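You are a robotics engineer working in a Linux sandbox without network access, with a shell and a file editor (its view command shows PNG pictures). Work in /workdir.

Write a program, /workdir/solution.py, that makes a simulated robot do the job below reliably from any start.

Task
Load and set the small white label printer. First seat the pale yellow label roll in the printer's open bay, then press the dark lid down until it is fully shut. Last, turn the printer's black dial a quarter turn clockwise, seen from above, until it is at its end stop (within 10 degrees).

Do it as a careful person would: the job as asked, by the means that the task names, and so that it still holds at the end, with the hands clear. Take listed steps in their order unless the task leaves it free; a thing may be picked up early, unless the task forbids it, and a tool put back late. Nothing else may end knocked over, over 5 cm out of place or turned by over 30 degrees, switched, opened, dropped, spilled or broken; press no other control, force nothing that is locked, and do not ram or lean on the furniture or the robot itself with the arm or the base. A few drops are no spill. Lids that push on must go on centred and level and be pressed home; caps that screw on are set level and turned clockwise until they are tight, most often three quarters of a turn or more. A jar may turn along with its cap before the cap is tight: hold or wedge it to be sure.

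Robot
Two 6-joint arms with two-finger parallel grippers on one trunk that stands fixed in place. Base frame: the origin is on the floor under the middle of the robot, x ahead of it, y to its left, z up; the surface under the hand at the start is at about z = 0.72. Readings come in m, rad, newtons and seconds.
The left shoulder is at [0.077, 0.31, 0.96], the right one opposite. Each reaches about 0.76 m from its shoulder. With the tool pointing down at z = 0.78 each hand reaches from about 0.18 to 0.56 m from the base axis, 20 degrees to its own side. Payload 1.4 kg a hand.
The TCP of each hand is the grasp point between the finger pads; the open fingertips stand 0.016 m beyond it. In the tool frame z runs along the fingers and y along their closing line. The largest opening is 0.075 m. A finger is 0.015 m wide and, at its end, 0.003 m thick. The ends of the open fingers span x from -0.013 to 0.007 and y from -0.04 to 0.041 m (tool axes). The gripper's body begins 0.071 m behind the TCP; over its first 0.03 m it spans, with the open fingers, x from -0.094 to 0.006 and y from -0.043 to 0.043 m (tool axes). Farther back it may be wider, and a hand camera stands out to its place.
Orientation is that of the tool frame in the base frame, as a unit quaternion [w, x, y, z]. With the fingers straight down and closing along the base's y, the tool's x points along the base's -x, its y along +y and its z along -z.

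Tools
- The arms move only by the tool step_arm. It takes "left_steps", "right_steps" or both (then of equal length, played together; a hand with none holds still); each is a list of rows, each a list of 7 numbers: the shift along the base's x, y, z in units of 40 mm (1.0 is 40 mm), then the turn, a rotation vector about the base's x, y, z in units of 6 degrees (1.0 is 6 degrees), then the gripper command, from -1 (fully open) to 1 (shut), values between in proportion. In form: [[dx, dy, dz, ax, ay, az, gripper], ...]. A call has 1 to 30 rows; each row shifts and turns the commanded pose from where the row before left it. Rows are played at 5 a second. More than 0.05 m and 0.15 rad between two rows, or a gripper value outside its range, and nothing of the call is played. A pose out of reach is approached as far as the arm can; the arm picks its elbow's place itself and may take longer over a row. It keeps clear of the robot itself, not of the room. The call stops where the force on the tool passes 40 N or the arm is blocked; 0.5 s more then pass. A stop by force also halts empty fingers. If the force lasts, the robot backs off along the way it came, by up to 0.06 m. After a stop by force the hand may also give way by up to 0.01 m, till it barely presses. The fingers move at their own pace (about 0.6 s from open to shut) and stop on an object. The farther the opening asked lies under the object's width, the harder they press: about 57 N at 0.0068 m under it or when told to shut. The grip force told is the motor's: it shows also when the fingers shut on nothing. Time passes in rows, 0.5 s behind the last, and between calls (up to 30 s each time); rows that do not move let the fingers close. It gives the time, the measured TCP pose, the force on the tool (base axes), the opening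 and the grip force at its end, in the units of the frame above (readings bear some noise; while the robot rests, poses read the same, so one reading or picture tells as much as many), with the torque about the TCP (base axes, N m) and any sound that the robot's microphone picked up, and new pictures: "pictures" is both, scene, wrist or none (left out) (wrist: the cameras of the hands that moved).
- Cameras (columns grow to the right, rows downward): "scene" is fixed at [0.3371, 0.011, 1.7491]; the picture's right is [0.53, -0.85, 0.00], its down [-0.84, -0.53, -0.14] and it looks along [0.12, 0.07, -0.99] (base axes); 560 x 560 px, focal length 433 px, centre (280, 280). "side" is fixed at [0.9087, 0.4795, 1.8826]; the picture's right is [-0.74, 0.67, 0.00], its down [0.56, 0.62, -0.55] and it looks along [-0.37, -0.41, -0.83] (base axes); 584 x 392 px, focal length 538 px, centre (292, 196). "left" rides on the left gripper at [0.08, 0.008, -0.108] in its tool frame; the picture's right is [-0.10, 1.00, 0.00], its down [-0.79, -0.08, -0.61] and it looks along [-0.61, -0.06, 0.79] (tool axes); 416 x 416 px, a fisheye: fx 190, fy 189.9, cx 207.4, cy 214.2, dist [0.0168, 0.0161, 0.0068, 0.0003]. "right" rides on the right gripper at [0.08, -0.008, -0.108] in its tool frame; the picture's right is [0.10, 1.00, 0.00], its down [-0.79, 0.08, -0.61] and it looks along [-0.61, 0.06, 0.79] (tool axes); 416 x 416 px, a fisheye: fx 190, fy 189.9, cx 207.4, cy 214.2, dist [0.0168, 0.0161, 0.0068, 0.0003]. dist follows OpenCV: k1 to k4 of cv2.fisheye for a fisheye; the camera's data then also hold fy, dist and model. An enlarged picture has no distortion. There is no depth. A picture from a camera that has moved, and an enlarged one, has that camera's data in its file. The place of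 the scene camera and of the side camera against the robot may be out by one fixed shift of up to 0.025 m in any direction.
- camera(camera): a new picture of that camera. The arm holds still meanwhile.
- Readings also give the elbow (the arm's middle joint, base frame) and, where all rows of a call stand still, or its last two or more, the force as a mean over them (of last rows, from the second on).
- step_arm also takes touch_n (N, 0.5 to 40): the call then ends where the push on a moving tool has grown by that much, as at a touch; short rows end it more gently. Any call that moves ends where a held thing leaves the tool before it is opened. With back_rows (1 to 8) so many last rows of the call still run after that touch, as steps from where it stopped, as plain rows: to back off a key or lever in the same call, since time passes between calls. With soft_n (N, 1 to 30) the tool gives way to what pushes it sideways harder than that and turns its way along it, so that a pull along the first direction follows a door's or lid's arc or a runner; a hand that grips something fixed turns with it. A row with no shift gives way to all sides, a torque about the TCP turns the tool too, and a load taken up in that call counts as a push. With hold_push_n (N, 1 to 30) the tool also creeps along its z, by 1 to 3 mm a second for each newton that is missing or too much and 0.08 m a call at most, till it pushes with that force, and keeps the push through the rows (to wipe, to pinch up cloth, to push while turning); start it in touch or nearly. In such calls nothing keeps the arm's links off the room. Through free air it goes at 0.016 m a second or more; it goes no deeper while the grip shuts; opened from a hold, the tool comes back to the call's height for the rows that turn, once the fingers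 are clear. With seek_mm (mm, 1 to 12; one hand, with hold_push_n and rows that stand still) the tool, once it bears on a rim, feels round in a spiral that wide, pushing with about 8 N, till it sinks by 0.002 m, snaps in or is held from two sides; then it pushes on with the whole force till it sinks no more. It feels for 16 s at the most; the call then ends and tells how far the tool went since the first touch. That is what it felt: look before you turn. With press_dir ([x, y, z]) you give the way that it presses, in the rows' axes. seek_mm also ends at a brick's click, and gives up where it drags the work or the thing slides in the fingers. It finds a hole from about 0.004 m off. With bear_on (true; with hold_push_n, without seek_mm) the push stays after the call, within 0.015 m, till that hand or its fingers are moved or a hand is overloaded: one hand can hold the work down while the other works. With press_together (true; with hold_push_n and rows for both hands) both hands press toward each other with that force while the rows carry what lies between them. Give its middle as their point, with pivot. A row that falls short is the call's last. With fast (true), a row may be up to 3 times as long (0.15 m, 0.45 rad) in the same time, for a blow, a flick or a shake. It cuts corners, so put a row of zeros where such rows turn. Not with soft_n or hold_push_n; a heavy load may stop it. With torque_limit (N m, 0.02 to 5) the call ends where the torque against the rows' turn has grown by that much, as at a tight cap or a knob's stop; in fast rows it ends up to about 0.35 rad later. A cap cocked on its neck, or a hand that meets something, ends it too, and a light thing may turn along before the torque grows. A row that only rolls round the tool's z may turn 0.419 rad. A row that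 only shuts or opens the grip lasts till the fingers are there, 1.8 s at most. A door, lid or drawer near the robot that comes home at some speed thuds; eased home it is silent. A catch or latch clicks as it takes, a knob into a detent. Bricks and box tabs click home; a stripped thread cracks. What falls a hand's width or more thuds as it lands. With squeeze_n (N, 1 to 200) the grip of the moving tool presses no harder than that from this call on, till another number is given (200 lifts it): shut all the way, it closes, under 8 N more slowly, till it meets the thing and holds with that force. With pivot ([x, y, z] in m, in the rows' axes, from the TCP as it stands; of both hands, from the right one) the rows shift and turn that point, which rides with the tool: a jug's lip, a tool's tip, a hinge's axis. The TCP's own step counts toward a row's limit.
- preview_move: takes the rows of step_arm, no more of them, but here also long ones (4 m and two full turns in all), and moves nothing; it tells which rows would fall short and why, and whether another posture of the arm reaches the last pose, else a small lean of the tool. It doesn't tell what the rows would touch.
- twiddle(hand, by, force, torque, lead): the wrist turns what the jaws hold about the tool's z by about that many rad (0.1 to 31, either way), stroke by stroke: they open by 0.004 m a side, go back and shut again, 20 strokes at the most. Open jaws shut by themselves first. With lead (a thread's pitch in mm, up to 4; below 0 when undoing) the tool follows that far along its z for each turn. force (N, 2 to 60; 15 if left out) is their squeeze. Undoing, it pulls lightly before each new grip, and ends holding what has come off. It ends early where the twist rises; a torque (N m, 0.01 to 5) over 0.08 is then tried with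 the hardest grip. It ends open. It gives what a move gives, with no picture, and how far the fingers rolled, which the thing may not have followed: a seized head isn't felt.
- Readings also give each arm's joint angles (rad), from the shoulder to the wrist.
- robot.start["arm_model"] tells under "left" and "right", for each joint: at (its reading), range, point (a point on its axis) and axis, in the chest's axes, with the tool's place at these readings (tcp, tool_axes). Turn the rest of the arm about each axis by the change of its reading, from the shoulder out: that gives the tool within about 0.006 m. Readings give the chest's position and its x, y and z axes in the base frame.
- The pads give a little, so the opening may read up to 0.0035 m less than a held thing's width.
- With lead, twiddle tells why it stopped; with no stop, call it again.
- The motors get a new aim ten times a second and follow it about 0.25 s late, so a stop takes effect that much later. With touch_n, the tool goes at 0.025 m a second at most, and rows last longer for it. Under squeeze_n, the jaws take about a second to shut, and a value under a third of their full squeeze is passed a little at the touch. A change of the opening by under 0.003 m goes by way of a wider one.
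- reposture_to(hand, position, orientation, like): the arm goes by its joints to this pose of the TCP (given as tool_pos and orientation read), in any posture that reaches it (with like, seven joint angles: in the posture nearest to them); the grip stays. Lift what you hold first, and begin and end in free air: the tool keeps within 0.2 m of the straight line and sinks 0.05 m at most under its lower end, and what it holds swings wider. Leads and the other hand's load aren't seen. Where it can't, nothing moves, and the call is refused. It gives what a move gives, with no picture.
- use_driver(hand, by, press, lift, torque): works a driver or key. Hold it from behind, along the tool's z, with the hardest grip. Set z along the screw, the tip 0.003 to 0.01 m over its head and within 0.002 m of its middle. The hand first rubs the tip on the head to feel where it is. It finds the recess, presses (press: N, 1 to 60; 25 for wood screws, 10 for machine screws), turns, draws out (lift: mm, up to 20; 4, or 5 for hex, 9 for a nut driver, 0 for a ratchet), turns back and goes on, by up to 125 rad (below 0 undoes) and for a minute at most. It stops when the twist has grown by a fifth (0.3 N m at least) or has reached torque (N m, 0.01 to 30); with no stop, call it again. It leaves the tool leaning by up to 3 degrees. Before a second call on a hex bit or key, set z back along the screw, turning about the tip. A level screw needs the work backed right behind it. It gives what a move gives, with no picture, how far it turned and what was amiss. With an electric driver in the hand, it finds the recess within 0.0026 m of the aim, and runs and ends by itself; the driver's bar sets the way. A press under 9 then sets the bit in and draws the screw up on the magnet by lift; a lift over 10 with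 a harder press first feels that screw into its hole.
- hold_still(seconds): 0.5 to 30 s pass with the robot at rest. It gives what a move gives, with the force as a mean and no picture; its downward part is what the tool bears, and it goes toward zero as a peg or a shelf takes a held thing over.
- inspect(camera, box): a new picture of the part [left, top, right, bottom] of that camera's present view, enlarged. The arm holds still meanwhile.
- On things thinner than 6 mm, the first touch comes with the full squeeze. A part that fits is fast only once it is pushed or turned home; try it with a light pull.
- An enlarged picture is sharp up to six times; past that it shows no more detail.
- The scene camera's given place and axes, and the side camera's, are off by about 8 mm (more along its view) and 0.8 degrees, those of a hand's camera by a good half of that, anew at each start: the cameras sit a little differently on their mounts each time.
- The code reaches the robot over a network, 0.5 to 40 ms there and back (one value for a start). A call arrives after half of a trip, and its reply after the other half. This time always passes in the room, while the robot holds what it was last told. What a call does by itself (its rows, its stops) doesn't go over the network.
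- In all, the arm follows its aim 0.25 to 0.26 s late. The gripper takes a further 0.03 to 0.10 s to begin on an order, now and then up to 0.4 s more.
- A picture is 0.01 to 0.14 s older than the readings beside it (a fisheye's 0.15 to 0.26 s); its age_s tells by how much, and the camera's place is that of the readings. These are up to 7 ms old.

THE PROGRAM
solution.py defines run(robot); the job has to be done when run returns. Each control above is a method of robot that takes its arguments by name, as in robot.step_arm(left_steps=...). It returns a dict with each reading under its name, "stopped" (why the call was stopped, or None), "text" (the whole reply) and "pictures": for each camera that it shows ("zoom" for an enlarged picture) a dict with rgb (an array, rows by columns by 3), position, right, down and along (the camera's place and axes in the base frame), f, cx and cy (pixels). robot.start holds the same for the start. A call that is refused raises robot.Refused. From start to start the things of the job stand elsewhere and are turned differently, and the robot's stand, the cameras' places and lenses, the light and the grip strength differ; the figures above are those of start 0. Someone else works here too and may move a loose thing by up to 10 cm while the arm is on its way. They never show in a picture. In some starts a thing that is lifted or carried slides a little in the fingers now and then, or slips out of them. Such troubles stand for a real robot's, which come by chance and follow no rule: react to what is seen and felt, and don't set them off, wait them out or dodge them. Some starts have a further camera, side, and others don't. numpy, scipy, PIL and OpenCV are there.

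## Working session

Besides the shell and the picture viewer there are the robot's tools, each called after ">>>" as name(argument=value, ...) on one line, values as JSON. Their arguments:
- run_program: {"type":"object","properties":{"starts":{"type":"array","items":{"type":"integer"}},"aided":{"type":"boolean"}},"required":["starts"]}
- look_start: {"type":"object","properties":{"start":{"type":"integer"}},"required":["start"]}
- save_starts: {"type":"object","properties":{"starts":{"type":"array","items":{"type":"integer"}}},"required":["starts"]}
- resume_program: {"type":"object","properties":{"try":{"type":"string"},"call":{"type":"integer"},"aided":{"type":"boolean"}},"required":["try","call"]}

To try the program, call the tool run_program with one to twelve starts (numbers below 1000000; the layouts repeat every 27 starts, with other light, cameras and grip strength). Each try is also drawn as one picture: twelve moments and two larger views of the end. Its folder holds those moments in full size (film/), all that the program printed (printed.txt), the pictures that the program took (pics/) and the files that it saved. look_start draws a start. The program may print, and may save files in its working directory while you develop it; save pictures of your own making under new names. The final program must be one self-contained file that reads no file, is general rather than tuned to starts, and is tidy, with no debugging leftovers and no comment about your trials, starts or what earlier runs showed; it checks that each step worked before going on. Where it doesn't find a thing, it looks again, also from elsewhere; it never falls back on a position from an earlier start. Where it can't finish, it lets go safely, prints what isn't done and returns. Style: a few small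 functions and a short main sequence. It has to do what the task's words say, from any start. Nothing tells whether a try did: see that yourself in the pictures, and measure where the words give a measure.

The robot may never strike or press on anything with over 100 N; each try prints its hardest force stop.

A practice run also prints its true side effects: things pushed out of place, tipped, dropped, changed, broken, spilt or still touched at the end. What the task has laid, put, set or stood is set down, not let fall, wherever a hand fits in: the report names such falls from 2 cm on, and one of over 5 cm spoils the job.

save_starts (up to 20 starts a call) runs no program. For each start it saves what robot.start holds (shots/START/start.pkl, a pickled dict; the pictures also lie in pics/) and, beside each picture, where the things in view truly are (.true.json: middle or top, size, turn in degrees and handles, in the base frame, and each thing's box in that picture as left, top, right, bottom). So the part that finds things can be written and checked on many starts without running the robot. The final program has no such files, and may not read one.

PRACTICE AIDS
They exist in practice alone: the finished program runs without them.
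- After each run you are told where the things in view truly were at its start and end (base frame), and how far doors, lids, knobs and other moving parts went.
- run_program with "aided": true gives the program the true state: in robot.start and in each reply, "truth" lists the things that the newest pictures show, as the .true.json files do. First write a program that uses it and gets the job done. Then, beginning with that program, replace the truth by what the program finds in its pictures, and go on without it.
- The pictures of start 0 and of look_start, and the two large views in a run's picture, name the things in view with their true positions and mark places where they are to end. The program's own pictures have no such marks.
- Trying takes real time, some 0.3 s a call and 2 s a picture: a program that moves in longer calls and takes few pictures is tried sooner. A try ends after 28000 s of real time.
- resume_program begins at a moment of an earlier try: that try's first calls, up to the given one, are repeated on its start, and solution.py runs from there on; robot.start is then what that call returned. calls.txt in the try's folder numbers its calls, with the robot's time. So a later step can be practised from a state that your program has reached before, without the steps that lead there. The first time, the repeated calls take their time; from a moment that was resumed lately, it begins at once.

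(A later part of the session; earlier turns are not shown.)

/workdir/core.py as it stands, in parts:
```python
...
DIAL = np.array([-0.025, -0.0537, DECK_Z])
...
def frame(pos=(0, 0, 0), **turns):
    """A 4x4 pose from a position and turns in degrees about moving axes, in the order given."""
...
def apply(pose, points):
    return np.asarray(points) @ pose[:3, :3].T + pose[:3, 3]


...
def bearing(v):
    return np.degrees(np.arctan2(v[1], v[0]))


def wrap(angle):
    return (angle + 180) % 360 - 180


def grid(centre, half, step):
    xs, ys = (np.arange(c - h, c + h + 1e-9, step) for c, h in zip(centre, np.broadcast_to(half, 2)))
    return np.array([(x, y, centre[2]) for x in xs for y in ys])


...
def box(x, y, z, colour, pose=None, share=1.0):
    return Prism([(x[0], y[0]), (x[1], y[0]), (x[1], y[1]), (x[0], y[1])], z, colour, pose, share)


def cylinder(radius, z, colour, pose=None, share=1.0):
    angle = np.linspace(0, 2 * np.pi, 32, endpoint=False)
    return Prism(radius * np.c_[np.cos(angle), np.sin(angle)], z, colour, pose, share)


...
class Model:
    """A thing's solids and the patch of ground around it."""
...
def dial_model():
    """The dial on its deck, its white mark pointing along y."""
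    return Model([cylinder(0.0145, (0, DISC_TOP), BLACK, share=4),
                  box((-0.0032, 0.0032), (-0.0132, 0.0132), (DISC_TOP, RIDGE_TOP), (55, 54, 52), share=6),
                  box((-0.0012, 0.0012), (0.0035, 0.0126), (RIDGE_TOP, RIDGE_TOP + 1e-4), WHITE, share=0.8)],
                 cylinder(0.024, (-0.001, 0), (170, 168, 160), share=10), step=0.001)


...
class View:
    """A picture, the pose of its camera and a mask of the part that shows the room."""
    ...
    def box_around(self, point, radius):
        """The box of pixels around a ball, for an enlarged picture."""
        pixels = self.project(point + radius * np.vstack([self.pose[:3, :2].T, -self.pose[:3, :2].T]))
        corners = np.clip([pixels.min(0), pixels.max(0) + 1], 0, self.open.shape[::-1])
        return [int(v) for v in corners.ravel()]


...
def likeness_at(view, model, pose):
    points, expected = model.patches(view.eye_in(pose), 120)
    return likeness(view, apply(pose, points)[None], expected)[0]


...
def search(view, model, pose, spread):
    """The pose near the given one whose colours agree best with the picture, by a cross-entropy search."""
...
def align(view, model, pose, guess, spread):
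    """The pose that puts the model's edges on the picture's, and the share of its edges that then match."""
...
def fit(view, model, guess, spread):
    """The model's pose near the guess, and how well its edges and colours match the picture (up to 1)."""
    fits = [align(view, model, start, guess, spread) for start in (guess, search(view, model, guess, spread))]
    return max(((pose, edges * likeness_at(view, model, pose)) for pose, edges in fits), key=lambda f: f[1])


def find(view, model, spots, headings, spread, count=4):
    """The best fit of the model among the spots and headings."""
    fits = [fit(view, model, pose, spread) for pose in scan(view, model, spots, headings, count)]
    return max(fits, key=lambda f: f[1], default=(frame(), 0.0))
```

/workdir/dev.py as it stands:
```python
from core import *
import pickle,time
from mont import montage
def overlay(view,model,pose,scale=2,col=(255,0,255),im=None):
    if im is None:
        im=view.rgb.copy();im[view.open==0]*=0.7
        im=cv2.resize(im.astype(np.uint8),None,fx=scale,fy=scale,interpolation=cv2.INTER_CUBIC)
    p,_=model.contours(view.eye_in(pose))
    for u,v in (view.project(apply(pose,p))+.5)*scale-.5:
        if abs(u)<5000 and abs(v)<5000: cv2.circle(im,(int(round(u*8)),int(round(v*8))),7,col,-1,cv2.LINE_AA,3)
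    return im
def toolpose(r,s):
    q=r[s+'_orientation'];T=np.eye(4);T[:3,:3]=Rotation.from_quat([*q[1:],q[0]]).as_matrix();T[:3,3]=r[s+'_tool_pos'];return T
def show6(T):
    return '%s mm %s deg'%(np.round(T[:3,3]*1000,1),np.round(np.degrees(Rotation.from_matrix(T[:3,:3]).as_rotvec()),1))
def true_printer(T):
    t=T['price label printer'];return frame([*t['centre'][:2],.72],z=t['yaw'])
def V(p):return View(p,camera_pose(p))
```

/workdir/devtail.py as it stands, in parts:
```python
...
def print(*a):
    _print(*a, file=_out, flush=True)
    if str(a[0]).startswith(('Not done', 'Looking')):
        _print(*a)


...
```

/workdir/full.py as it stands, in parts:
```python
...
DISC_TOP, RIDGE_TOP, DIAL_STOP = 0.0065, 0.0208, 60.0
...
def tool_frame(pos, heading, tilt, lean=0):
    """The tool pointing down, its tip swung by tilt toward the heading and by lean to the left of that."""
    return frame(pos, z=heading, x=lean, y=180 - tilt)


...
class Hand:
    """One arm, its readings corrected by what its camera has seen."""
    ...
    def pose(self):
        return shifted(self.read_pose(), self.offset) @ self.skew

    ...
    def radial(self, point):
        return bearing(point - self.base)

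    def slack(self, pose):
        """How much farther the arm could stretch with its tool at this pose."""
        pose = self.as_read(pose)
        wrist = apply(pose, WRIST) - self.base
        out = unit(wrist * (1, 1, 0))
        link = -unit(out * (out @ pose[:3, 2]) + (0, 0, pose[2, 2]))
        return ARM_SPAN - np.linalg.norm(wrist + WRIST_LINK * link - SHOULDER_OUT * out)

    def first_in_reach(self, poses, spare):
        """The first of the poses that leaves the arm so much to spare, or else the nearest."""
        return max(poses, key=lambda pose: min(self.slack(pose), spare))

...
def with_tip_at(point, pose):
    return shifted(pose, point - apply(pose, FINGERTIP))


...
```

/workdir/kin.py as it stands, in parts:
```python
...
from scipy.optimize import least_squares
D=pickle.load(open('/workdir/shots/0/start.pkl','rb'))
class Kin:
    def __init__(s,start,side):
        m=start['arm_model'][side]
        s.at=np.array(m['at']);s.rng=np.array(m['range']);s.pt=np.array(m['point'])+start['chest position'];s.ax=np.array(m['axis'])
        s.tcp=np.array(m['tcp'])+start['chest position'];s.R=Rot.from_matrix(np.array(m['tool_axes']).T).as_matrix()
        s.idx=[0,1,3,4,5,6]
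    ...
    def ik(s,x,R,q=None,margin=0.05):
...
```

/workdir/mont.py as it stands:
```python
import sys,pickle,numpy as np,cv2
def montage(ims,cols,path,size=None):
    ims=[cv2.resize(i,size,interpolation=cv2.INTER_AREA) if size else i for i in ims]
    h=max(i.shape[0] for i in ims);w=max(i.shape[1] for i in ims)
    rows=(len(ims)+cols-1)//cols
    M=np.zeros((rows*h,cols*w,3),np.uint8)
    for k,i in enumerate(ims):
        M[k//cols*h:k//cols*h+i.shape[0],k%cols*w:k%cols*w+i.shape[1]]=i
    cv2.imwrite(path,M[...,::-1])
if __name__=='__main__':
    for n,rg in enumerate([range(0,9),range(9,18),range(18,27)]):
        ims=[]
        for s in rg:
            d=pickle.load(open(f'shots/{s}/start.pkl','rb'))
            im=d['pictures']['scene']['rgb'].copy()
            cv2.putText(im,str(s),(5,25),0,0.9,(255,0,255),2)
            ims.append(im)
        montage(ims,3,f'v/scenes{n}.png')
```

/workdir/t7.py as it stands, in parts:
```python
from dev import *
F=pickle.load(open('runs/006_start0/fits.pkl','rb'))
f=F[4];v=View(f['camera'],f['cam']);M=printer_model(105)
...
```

```bash
cd /workdir && export OMP_NUM_THREADS=1 OPENBLAS_NUM_THREADS=1 && cat > t13.py <<'E'
from dev import *
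import glob,re
def unpack(e):
    v=View(e['camera'],e['cam']);v.open=np.unpackbits(e['open'])[:v.open.size].reshape(v.open.shape);return v
ims=[];data=[]
for d in sorted(glob.glob('runs/01[12]_*')):
    F=pickle.load(open(d+'/fits.pkl','rb'));true=None;seen=set()
    for line in open(d+'/log.txt'):
        m=re.search(r"TRUE scene.*' dial', ([-\d.]+)",line)
        if m:true=float(m.group(1))
        m=re.search(r"find#(\d+) dial",line)
        if m:
            k=int(m.group(1));v=unpack(F[k]);pr=F[k-1]['pose']
            data.append((d,k,F[k]['camera'],pr,true))
            if round(true/30) in seen: continue
            seen.add(round(true/30))
            b=v.box_around(apply(pr,DIAL+(0,0,.01)),0.024)
            im=overlay(v,dial_model(),F[k]['pose'],4)[b[1]*4:b[3]*4,b[0]*4:b[2]*4].copy()
            cv2.putText(im,'%s %.0f/%.0f'%(d[9:],true,wrap(bearing(pr[:,0])-bearing(F[k]['pose'][:,0]))),(5,25),0,.8,(0,128,0),2);ims.append(im)
pickle.dump(data,open('dials.pkl','wb'))
montage(ims,5,'v/z.png',(360,360))
st=pickle.load(open('shots/0/start.pkl','rb'));print(st['arm_model']['left']['range'],st['arm_model']['right']['range'],st['arm_model']['left']['axis'],st['arm_model']['left']['at'])
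E
python t13.py; cat kin.py | head -50
```

```text
[[-2.58309, 3.01942], [-1.53589, 2.05949], [0.0, 0.0], [0.03491, 3.05433], [-1.53589, 1.53589], [0.03491, 3.10669], [-2.05949, 2.05949]] [[-2.58309, 3.01942], [-1.53589, 2.05949], [0.0, 0.0], [0.03491, 3.05433], [-1.53589, 1.53589], [0.03491, 3.10669], [-2.05949, 2.05949]] [[0.0, 0.0, -1.0], [-0.5066, 0.8622, 0.0], [0.0, 0.0, 0.0], [-0.5066, 0.8622, 0.0], [-0.5066, 0.8622, 0.0], [0.8622, 0.5066, 0.0049], [0.0025, -0.0139, 0.9999]] [-0.53128, 0.085, 0.0, 1.65544, 1.39644, 1.58406, -0.52761]
import numpy as np,pickle
from scipy.spatial.transform import Rotation as Rot
from scipy.optimize import least_squares
D=pickle.load(open('/workdir/shots/0/start.pkl','rb'))
class Kin:
    def __init__(s,start,side):
        m=start['arm_model'][side]
        s.at=np.array(m['at']);s.rng=np.array(m['range']);s.pt=np.array(m['point'])+start['chest position'];s.ax=np.array(m['axis'])
        s.tcp=np.array(m['tcp'])+start['chest position'];s.R=Rot.from_matrix(np.array(m['tool_axes']).T).as_matrix()
        s.idx=[0,1,3,4,5,6]
    def fk(s,q,jac=False):
        R=np.eye(3);t=np.zeros(3);P=[];A=[]
        for k,i in enumerate(s.idx):
            p=R@s.pt[i]+t;a=R@s.ax[i];a=a/np.linalg.norm(a)
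            P.append(p);A.append(a)
            Q=Rot.from_rotvec(a*(q[k]-s.at[i])).as_matrix()
            R=Q@R;t=Q@(t-p)+p
        x=R@s.tcp+t
        if jac:
            J=np.array([np.r_[np.cross(a,x-p),a] for p,a in zip(P,A)]).T
            return x,R@s.R,J,P
        return x,R@s.R
    def ik(s,x,R,q=None,margin=0.05):
        lo=s.rng[s.idx,0]+margin;hi=s.rng[s.idx,1]-margin
        q=s.at[s.idx].copy() if q is None else q.copy()
        for it in range(80):
            p,Q,J,P=s.fk(q,True)
            e=np.r_[x-p,0.2*Rot.from_matrix(R@Q.T).as_rotvec()]
            if np.linalg.norm(e)<2e-4:break
            J[3:]*=0.2
            dq=J.T@np.linalg.solve(J@J.T+1e-4*np.eye(6),e)
            q=np.clip(q+dq*min(1,0.3/np.abs(dq).max()),lo,hi)
        return q,np.linalg.norm(e)
def ori(head,tilt,lean=0):
    R0=np.diag([-1.,1,-1])
    return (Rot.from_euler('z',head,degrees=True)*Rot.from_euler('y',-tilt,degrees=True)*Rot.from_euler('x',lean,degrees=True)).as_matrix()@R0
if __name__=='__main__':
    K={s:Kin(D,s) for s in ('left','right')}
    def mintilt(k,x,head,emax=2.75):
        q=None
        for t in range(0,80,2):
            q,e=k.ik(np.array(x),ori(head,t))
            if e<1e-3 and q[2]<emax:return t,q
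        return None,None
    for s in K:
        k=K[s]
        for el in (1.65,2.4,2.6,2.7,2.8,2.9,3.0):
            q=k.at[k.idx].copy();q[2]=el
            P=k.fk(q,True)[3];print(s,el,np.linalg.norm(P[3]-P[1]))
    for name,x in (('bay',[.571,-.076,.765]),('bayfar',[.606,-.112,.765]),('bay3',[.606,-.041,.765]),('roll',[.571,.151,.75]),('rollfar',[.705,.166,.75]),('dial',[.525,.005,.795]),('dialfar',[.56,-.031,.795]),('lid',[.631,-.135,.89])):
```

View /workdir/v/z.png

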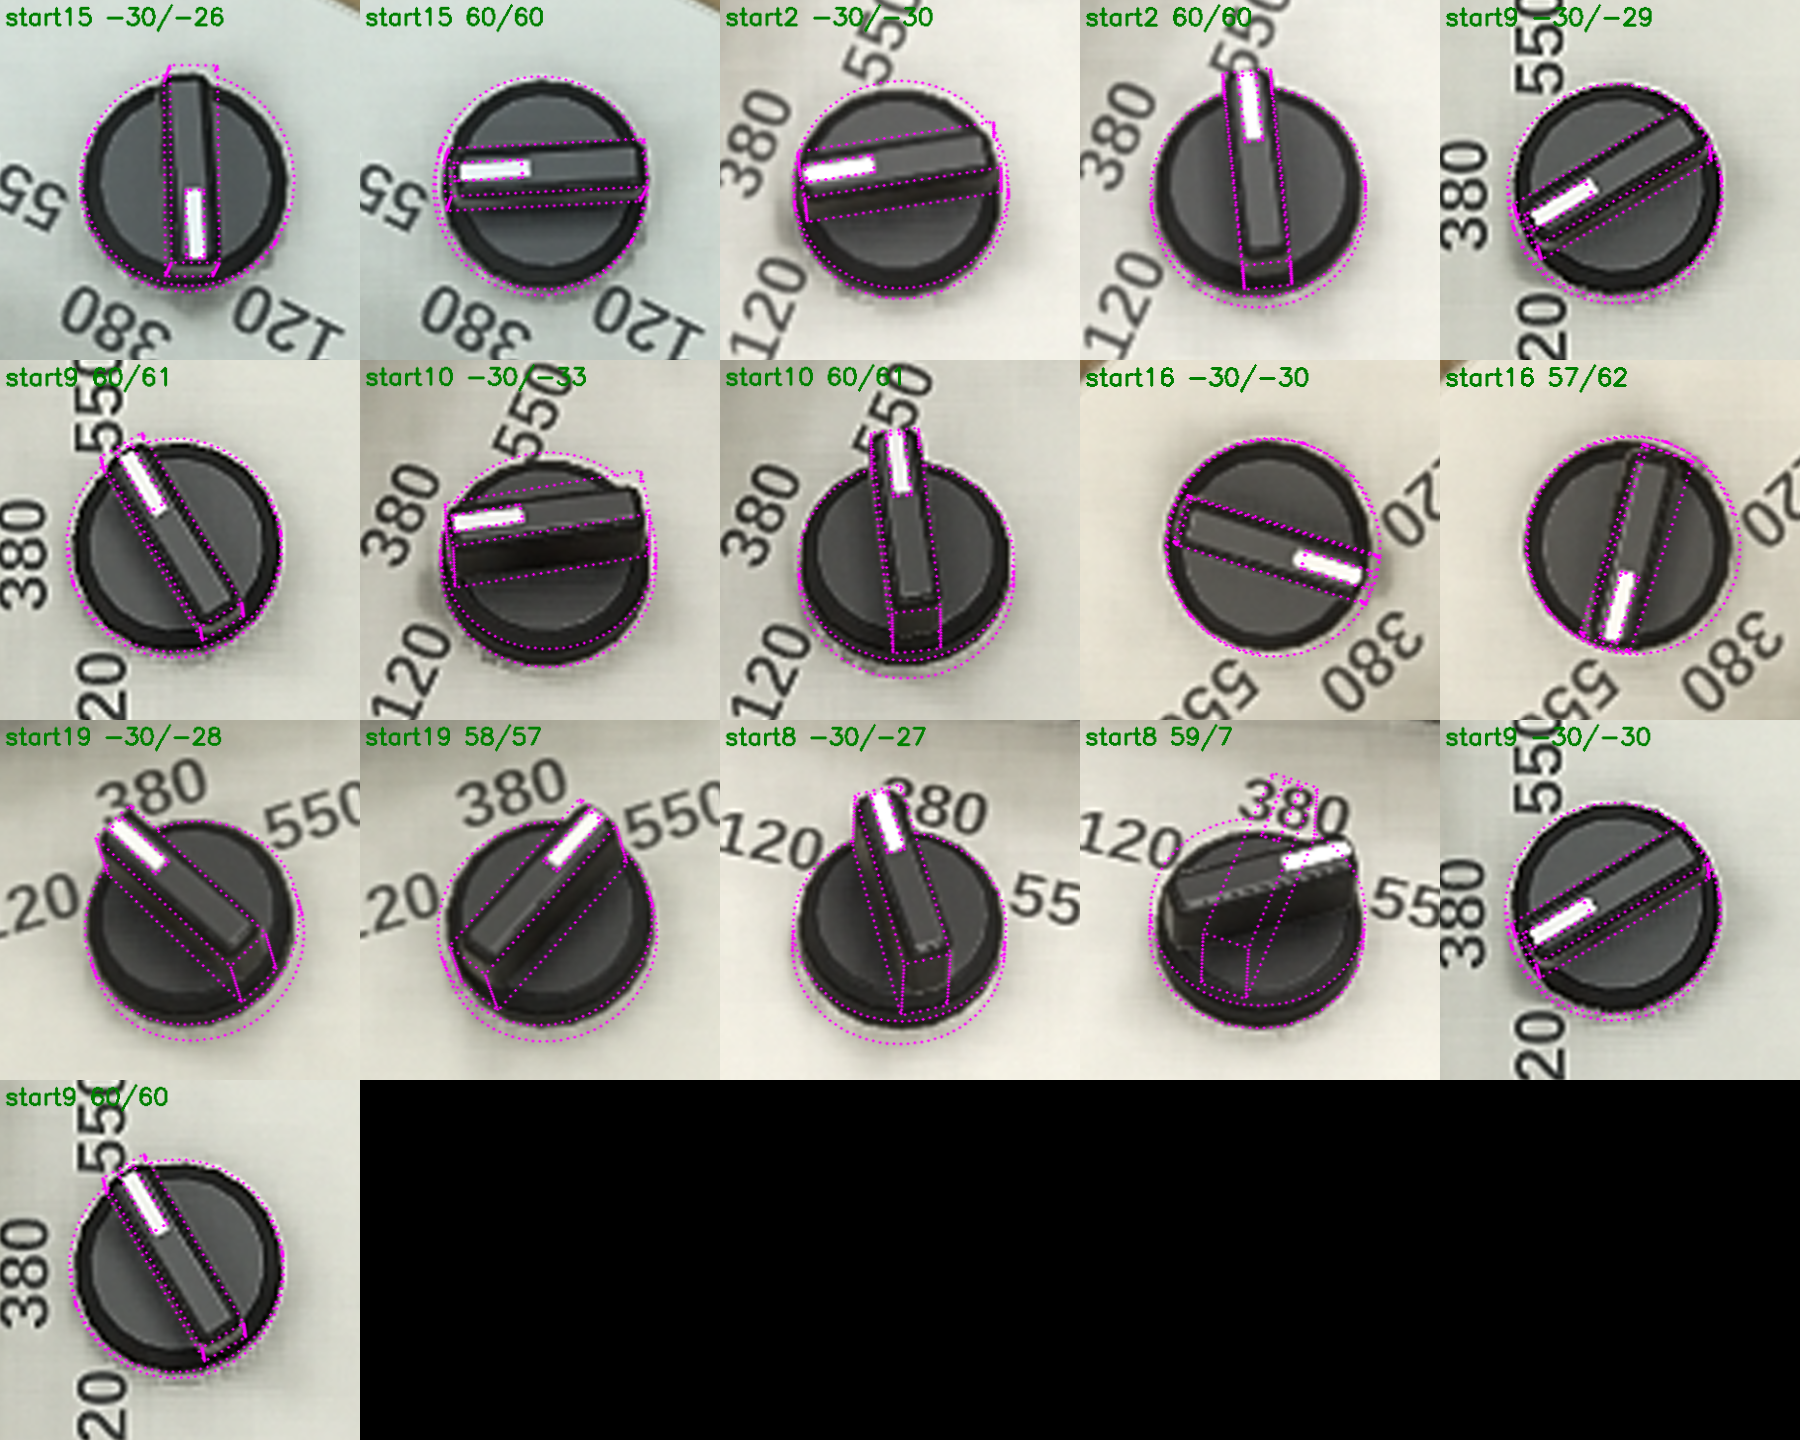

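```bash
cd /workdir && export OMP_NUM_THREADS=1 OPENBLAS_NUM_THREADS=1 && cat > t14.py <<'E'
from dev import *
import sys
data=pickle.load(open('dials.pkl','rb'))
def model(r=0.0136,w=0.0027,l=0.0126,dt=0.0065,rt=0.0208,ms=4):
    return Model([cylinder(r, (0, dt), (52,52,50), share=4),
                  box((-w, w), (-l, l), (dt, rt), (66, 66, 64), share=6),
                  box((-0.001, 0.001), (0.0023, 0.0113), (rt, rt + 1e-4), (240,240,235), share=ms)],
                 cylinder(0.022, (-0.001, 0), (190, 188, 180), share=8), step=0.001)
if sys.argv[1]=='geo':
    for kw in [{},dict(r=.0133),dict(r=.0139),dict(w=.0025),dict(w=.0029),dict(dt=.005),dict(dt=.008),dict(rt=.0195),dict(rt=.018),dict(rt=.022),dict(l=.0122),dict(l=.013)]:
        m=model(**kw);S=[];E=[]
        for d,k,pic,pr,true in data:
            v=V(pic);g=frame(apply(pr,DIAL),z=bearing(pr[:,0])-true)
            p,s=align(v,m,g,g,[.002]*3+[0,0,.08]);p,s=align(v,m,p,g,[.002]*3+[0,0,.08]);S.append(s);E.append(wrap(bearing(g[:,0])-bearing(p[:,0])))
        print(kw,'%.3f'%np.mean(S),'err sd %.1f max %.1f'%(np.std(E),np.abs(E).max()))
else:
    m=model()
    for d,k,pic,pr,true in data:
        v=V(pic);h=bearing(pr[:,0]);t=time.time()
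        p,q=find(v,m,grid(apply(pr,DIAL),0.003,0.001),h-np.arange(-65,70,5),[.002]*3+[0,0,.08],1)
        alt=[fit(v,m,frame(apply(pr,DIAL),z=h-a),[.002]*3+[0,0,.15]) for a in range(-50,61,22)]
        print(d[5:],true,'%.1f q %.2f'%(wrap(h-bearing(p[:,0])),q),[(round(wrap(h-bearing(p[:,0]))),round(float(q),2)) for p,q in alt],np.round(apply(np.linalg.inv(pr),p[:3,3])*1000,1))
E
python t14.py geo > a.txt & python t14.py x; wait; cat a.txt
```

```text
011_start15 -30.0 -30.2 q 0.70 [(-30, 0.71), (-30, 0.71), (-30, 0.71), (-29, 0.71), (47, 0.24), (67, 0.23)] [-25.4 -53.8  50.2]
011_start15 60.0 56.3 q 0.63 [(-50, 0.14), (-24, 0.11), (-3, 0.13), (58, 0.61), (60, 0.62), (65, 0.54)] [-25.1 -54.   49.9]
011_start2 -30.0 -30.5 q 0.74 [(-31, 0.74), (-30, 0.73), (-27, 0.7), (-19, 0.48), (37, 0.35), (68, 0.34)] [-25.  -53.3  49.9]
011_start2 60.0 58.0 q 0.65 [(-51, 0.22), (-24, 0.21), (33, 0.27), (56, 0.64), (57, 0.64), (58, 0.65)] [-25.2 -53.2  49.9]
011_start9 -30.0 -32.3 q 0.56 [(-32, 0.56), (-32, 0.56), (-31, 0.55), (-20, 0.23), (23, 0.24), (57, 0.23)] [-25.2 -52.7  50. ]
011_start9 60.0 57.1 q 0.67 [(-47, 0.17), (-18, 0.18), (-4, 0.16), (57, 0.66), (57, 0.66), (57, 0.66)] [-25.2 -53.3  49.9]
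012_start10 -30.0 -32.4 q 0.74 [(-33, 0.75), (-31, 0.76), (-28, 0.71), (-21, 0.49), (30, 0.4), (57, 0.4)] [-25.6 -54.   50. ]
012_start10 60.0 58.6 q 0.76 [(-43, 0.24), (-13, 0.23), (11, 0.27), (57, 0.74), (58, 0.75), (59, 0.77)] [-25.5 -54.4  49.9]
012_start16 -30.0 -35.1 q 0.61 [(-35, 0.58), (-28, 0.71), (-31, 0.69), (-24, 0.54), (51, 0.23), (70, 0.25)] [-25.2 -53.4  50.1]
012_start16 56.8 54.7 q 0.63 [(-71, 0.2), (-46, 0.19), (2, 0.22), (53, 0.64), (54, 0.61), (56, 0.63)] [-25.  -53.4  50.1]
012_start19 -30.0 -31.1 q 0.79 [(-32, 0.78), (-31, 0.8), (-29, 0.74), (-27, 0.77), (-1, 0.43), (63, 0.3)] [-24.8 -55.   49.8]
012_start19 58.1 60.5 q 0.76 [(-47, 0.37), (-25, 0.37), (4, 0.4), (23, 0.4), (57, 0.78), (61, 0.76)] [-24.9 -55.   49.6]
012_start8 -30.0 -31.4 q 0.82 [(-32, 0.81), (-31, 0.82), (-31, 0.82), (8, 0.5), (9, 0.47), (60, 0.4)] [-25.  -54.3  49.2]
012_start8 59.4 62.9 q 0.77 [(-59, 0.45), (-25, 0.46), (0, 0.51), (50, 0.56), (62, 0.75), (63, 0.77)] [-25.  -54.7  49.7]
012_start8 60.0 62.2 q 0.75 [(-54, 0.45), (-16, 0.44), (0, 0.52), (49, 0.54), (62, 0.75), (62, 0.76)] [-25.1 -54.5  49.5]
012_start8 57.6 60.3 q 0.77 [(-57, 0.44), (-20, 0.43), (-1, 0.52), (50, 0.59), (59, 0.75), (60, 0.77)] [-25.  -54.5  49.5]
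012_start8 58.9 62.5 q 0.77 [(-60, 0.46), (-16, 0.45), (-1, 0.52), (49, 0.56), (62, 0.76), (63, 0.77)] [-25.  -54.5  49.5]
012_start8 59.0 62.3 q 0.76 [(-56, 0.45), (-15, 0.44), (8, 0.49), (49, 0.57), (60, 0.73), (63, 0.76)] [-25.  -54.5  49.5]
012_start9 -30.0 -32.3 q 0.58 [(-33, 0.57), (-32, 0.59), (-31, 0.58), (-4, 0.22), (22, 0.23), (64, 0.23)] [-25.1 -52.6  49.9]
012_start9 59.6 57.6 q 0.68 [(-47, 0.18), (-17, 0.18), (-5, 0.17), (57, 0.67), (58, 0.67), (58, 0.68)] [-25.4 -53.2  50.1]
{} 0.860 err sd 2.1 max 3.4
{'r': 0.0133} 0.788 err sd 1.8 max 3.3
{'r': 0.0139} 0.876 err sd 2.2 max 3.8
{'w': 0.0025} 0.865 err sd 2.3 max 4.0
{'w': 0.0029} 0.848 err sd 1.6 max 3.9
{'dt': 0.005} 0.838 err sd 2.0 max 4.5
{'dt': 0.008} 0.838 err sd 1.7 max 3.9
{'rt': 0.0195} 0.856 err sd 1.8 max 4.4
{'rt': 0.018} 0.832 err sd 2.6 max 4.7
{'rt': 0.022} 0.843 err sd 3.0 max 5.1
{'l': 0.0122} 0.869 err sd 2.0 max 3.4
{'l': 0.013} 0.864 err sd 2.0 max 3.8
```

```bash
cd /workdir && export OMP_NUM_THREADS=1 OPENBLAS_NUM_THREADS=1 && cat > t14.py <<'E'
from dev import *
import sys
data=pickle.load(open('dials.pkl','rb'))
def model(r=0.0137,w=0.0027,l=0.0126,dt=0.0065,rt=0.0208,ms=4,f=0.00185,fs=8,bs=16):
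    return Model([cylinder(r, (0, dt), (52,52,50), share=6),
                  box((-w, w), (-l, l), (dt, rt), (32, 32, 30), share=bs),
                  box((-f, f), (-0.0117, 0.0117), (rt, rt + 4e-4), (76, 76, 74), share=fs),
                  box((-0.001, 0.001), (0.0023, 0.0113), (rt + 4e-4, rt + 8e-4), (240,240,235), share=ms)],
                 cylinder(0.02, (-0.001, 0), (190, 188, 180), share=8), step=0.001)
for kw in eval(sys.argv[1]):
    m=model(**kw);E=[];E2=[];Q=[];L=[]
    for d,k,pic,pr,true in data:
        v=V(pic);h=bearing(pr[:,0])
        p,q=find(v,m,grid(apply(pr,DIAL),0.003,0.001),h-np.arange(-65,70,5),[.002]*3+[0,0,.08],1)
        p2=search(v,m,p,[.0007]*3+[0,0,.08])
        E.append(wrap(h-bearing(p[:,0]))-true);E2.append(wrap(h-bearing(p2[:,0]))-true);Q.append(q);L.append(likeness_at(v,m,p2))
    print(kw,'fit %.1f %.1f'%(np.std(E),np.abs(E).max()),'search %.1f %.1f'%(np.std(E2),np.abs(E2).max()),np.round(E2).astype(int),'q %.2f l %.2f'%(min(Q),min(L)),flush=True)
E
python t14.py "[{},dict(rt=.020),dict(ms=2)]" > a.txt & python t14.py "[dict(fs=16,bs=40,ms=6),dict(rt=.0195),dict(rt=.020,fs=16,bs=40,ms=3)]"; wait; cat a.txt
```

```text
{'fs': 16, 'bs': 40, 'ms': 6} fit 0.9 3.2 search 1.6 4.1 [ 0 -1  0  0  0 -1  0  0  1  0  1 -2  1 -4 -3 -3 -4 -3  0 -1] q 0.41 l 0.57
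{'rt': 0.0195} fit 1.2 3.9 search 1.6 3.3 [ 1  3  0  1  1  2  0  1  0  1  1  0  2  0 -2 -3 -3 -2  1  2] q 0.46 l 0.60
{'rt': 0.02, 'fs': 16, 'bs': 40, 'ms': 3} fit 1.0 3.4 search 1.9 4.0 [ 0  2  1 -1  0 -1  0  0  0  1  1 -1  1 -4 -4 -4 -3 -4  0  0] q 0.37 l 0.51
{} fit 0.8 2.0 search 1.5 3.3 [ 1  2 -1  0  0  0 -1 -1  1  1  1 -1  0 -3 -3 -3 -2 -2  0 -1] q 0.46 l 0.60
{'rt': 0.02} fit 1.1 3.9 search 1.6 3.5 [ 0  3 -1  0  2 -1  1 -1  0  1  1 -1  1 -1 -3 -3 -2 -2  1  2] q 0.44 l 0.61
{'ms': 2} fit 12.1 40.9 search 11.4 37.7 [-2 -2 -1 -3 38 -2 -1 -1 -1 -2  2 -1  2 -3 -2 -4 -5 -4 34 -3] q 0.31 l 0.47
```

```bash
cd /workdir && export OMP_NUM_THREADS=1 OPENBLAS_NUM_THREADS=1 && sed -n '/read_dial 6.9/,/Looking/p' runs/012_start8/log.txt | grep "mv\|sighted" | cut -c1-170 | tail -16; cat > t15.py <<'E'
import pickle,glob,json,sys
from full import *
from kin import Kin
class R: pass
r=R();r.start=pickle.load(open('shots/0/start.pkl','rb'))
H={s:Hand(r,s) for s in ('left','right')};K={s:Kin(r.start,s) for s in H}
def joints(s,pose):
    q,e=K[s].ik(pose[:3,3],pose[:3,:3],margin=0);k=K[s]
    m=np.minimum(q-k.rng[k.idx,0],k.rng[k.idx,1]-q)
    return q,e,m
def layout(s):
    T={}
    for fn in glob.glob(f'shots/{s}/**/*.true.json',recursive=True):
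        d=json.load(open(fn))
        for t in (d if isinstance(d,list) else d.get('things',d)): T[t['name']]=t
    return frame([*T['price label printer']['centre'][:2],.72],z=T['price label printer']['yaw']),frame([*T['label roll']['centre'][:2],.7425])
if __name__=='__main__':
  hand=H['left']
  for s in (0,2,4,6,7,9,10,15):
    printer,roll=layout(s)
    above = apply(printer, DIAL + (0, 0, 0.05))
    tilt = max(range(20, 46), key=lambda t: min(hand.slack(tool_frame(above, hand.radial(above), t)), 0.035))
    def on_dial(angle, height=0.0):
        tip = apply(printer, DIAL + (0, 0, DISC_TOP + 0.007 + height))
        leans = sorted(range(-30, 31), key=abs)
        poses = [with_tip_at(tip, tool_frame(tip, bearing(printer[:, 1]) - angle, tilt, lean)) for lean in leans]
        return hand.first_in_reach(poses, 0.025)
    for a in (-30,68):
        p=on_dial(a);q,e,m=joints('left',p)
        print(s,'tilt',tilt,'a',a,'lean %.0f'%np.degrees(np.arcsin(p[2,1])),np.round(q,2),'e %.4f'%e,'margin',np.round(m.min(),2),m.argmin())
E
python t15.py
```

```text
  sighted [ 0.5434 -0.0566  0.72  ] dz -0.0056 skew [-1.6  3.8  2.3]
   mv l t 203.9 [0.5204 0.0019 0.8085] err [-1.1 -1.6 10.1] [ 0.   0.6 -0. ] lag [ 1  2 -4  0  0  0] F [ 4.9 -3.7  6.2] M [ 0.17 -0.06  0.07] w 0.0244 0.0 slack 0.046  
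   mv l t 205.0 [0.5202 0.0022 0.808 ] err [-1.3 -1.3  9.6] [-0.3  0.   0.1] lag [  2   3 -12   0   0   0] F [ 3.1 -2.7  8.3] M [0.26 0.09 0.04] w 0.0244 0.1 slack 0.050 
   mv l t 206.2 [0.5204 0.0021 0.8071] err [-1.1 -1.4  8.7] [-0.5 -0.   0.1] lag [  3   4 -20   1   0   0] F [ 3.  -2.8  9.8] M [0.3  0.01 0.08] w 0.0241 0.0 slack 0.050 
   mv l t 207.3 [0.5205 0.0023 0.8066] err [-1.  -1.2  8.2] [-0.5  0.1  0.1] lag [  4   5 -27   1   0   0] F [ 0.1  0.2 11.7] M [0.27 0.02 0.1 ] w 0.0241 0.1 slack 0.050 
   mv l t 208.5 [0.5204 0.0024 0.8061] err [-1.1 -1.1  7.7] [-0.6 -0.  -0.1] lag [  5   6 -33   1   0   0] F [-1.1 -0.3 13.9] M [0.29 0.01 0.14] w 0.024 0.0 slack 0.051  
   mv l t 210.8 [0.525  0.0051 0.8059] err [4.4 2.5 1.3] [ 0.4 -0.9  0.4] lag [  5   7 -40   2   0   0] F [-9.4  4.4 12.3] M [0.16 0.03 0.06] w 0.0103 0.1 slack 0.050  
   mv l t 212.1 [0.5262 0.0055 0.8054] err [4.2 1.6 7. ] [-0.5 -1.   0.3] lag [  5   7 -40   2   0   0] F [-9.2  5.2 13.1] M [0.15 0.18 0.06] w 0.0105 1.2 slack 0.045  
   mv l t 213.5 [0.527  0.0048 0.8053] err [4.4 0.6 6.9] [-0.8 -0.7  0.4] lag [  5   7 -40   2   0   0] F [-8.7  5.6 12.1] M [0.14 0.18 0.08] w 0.0106 1.5 slack 0.037  
   mv l t 214.8 [0.528  0.0043 0.805 ] err [ 4.8 -0.1  6.6] [-0.9 -0.7  0.3] lag [  5   7 -40   2   0   0] F [-12.    6.2  12.6] M [0.09 0.07 0.07] w 0.0106 1.1 slack 0.0
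   mv l t 216.2 [0.5277 0.0034 0.8052] err [ 4.3 -1.   6.8] [-1.1 -0.4  0.9] lag [  5   7 -40   2   0   0] F [-9.8  4.  11.9] M [0.12 0.18 0.04] w 0.0106 1.6 slack 0.026 
   mv l t 217.5 [0.5279 0.0029 0.8056] err [ 4.7 -1.6  7.3] [-1.5 -0.3  0.5] lag [  5   7 -40   2   0   0] F [ 3.5 -1.1 13.5] M [0.19 0.29 0.07] w 0.0106 1.3 slack 0.027 
   mv l t 218.9 [0.5281 0.0026 0.8058] err [ 4.7 -2.1  7.5] [-1.2 -0.3  0.7] lag [  5   7 -40   2   0   0] F [-3.6  1.4 11.8] M [0.18 0.21 0.05] w 0.0106 1.6 slack 0.026 
   mv l t 220.2 [0.5276 0.0023 0.8058] err [ 4.1 -2.7  7.6] [-1.2 -0.4  0.6] lag [  5   7 -40   2   0   0] F [-7.9  4.1 12.1] M [0.09 0.18 0.04] w 0.0106 1.1 slack 0.025 
   mv l t 221.6 [0.5273 0.0021 0.8057] err [ 3.7 -3.3  7.7] [-1.4  0.2  0.5] lag [  5   7 -40   2   0   0] F [ 0.4 -0.2 13.1] M [0.17 0.19 0.07] w 0.0106 1.7 slack 0.025 
   mv l t 223.0 [0.525  0.0017 0.8092] err [0. 0. 0.] [0. 0. 0.] lag [0 0 0 0 0 0] F [-2.5  0.9  0.4] M [-0.02  0.1  -0.05] w 0.0244 0.0 slack 0.025  ["left hand out of r
0 tilt 25 a -30 lean 0 [0.58 1.01 1.06 0.65 1.71 0.29] e 0.0000 margin 0.88 3
0 tilt 25 a 68 lean 9 [ 0.51  1.09  0.89  0.95  1.15 -1.46] e 0.0001 margin 0.58 3
2 tilt 28 a -30 lean 0 [0.5  1.01 1.08 0.58 1.68 0.21] e 0.0001 margin 0.96 3
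2 tilt 28 a 68 lean 13 [ 0.4   1.11  0.88  0.93  1.08 -1.57] e 0.0000 margin 0.48 5
4 tilt 35 a -30 lean 0 [0.71 1.05 1.04 0.49 1.82 0.38] e 0.0001 margin 1.0 2
4 tilt 35 a 68 lean 15 [ 0.57  1.14  0.87  0.77  1.01 -1.38] e 0.0000 margin 0.68 5
6 tilt 23 a -30 lean 0 [0.68 1.01 1.04 0.71 1.73 0.39] e 0.0001 margin 0.82 3
6 tilt 23 a 68 lean 6 [ 0.61  1.09  0.89  0.97  1.2  -1.35] e 0.0000 margin 0.56 3
7 tilt 20 a -30 lean 0 [0.55 0.88 1.29 0.64 1.67 0.28] e 0.0000 margin 0.9 3
7 tilt 20 a 68 lean 0 [ 0.5   1.05  0.95  1.1   1.22 -1.46] e 0.0000 margin 0.43 3
9 tilt 37 a -30 lean 0 [0.63 1.04 1.07 0.41 1.79 0.3 ] e 0.0000 margin 1.02 1
9 tilt 37 a 68 lean 19 [ 0.47  1.15  0.87  0.74  0.95 -1.49] e 0.0000 margin 0.57 5
10 tilt 20 a -30 lean 0 [0.66 0.85 1.35 0.62 1.7  0.37] e 0.0001 margin 0.91 3
10 tilt 20 a 68 lean 0 [ 0.6   0.98  1.08  1.    1.23 -1.36] e 0.0000 margin 0.53 3
15 tilt 20 a -30 lean 0 [0.46 0.94 1.18 0.68 1.64 0.18] e 0.0000 margin 0.86 3
15 tilt 20 a 68 lean 3 [ 0.41  1.08  0.88  1.12  1.22 -1.56] e 0.0000 margin 0.42 3
```

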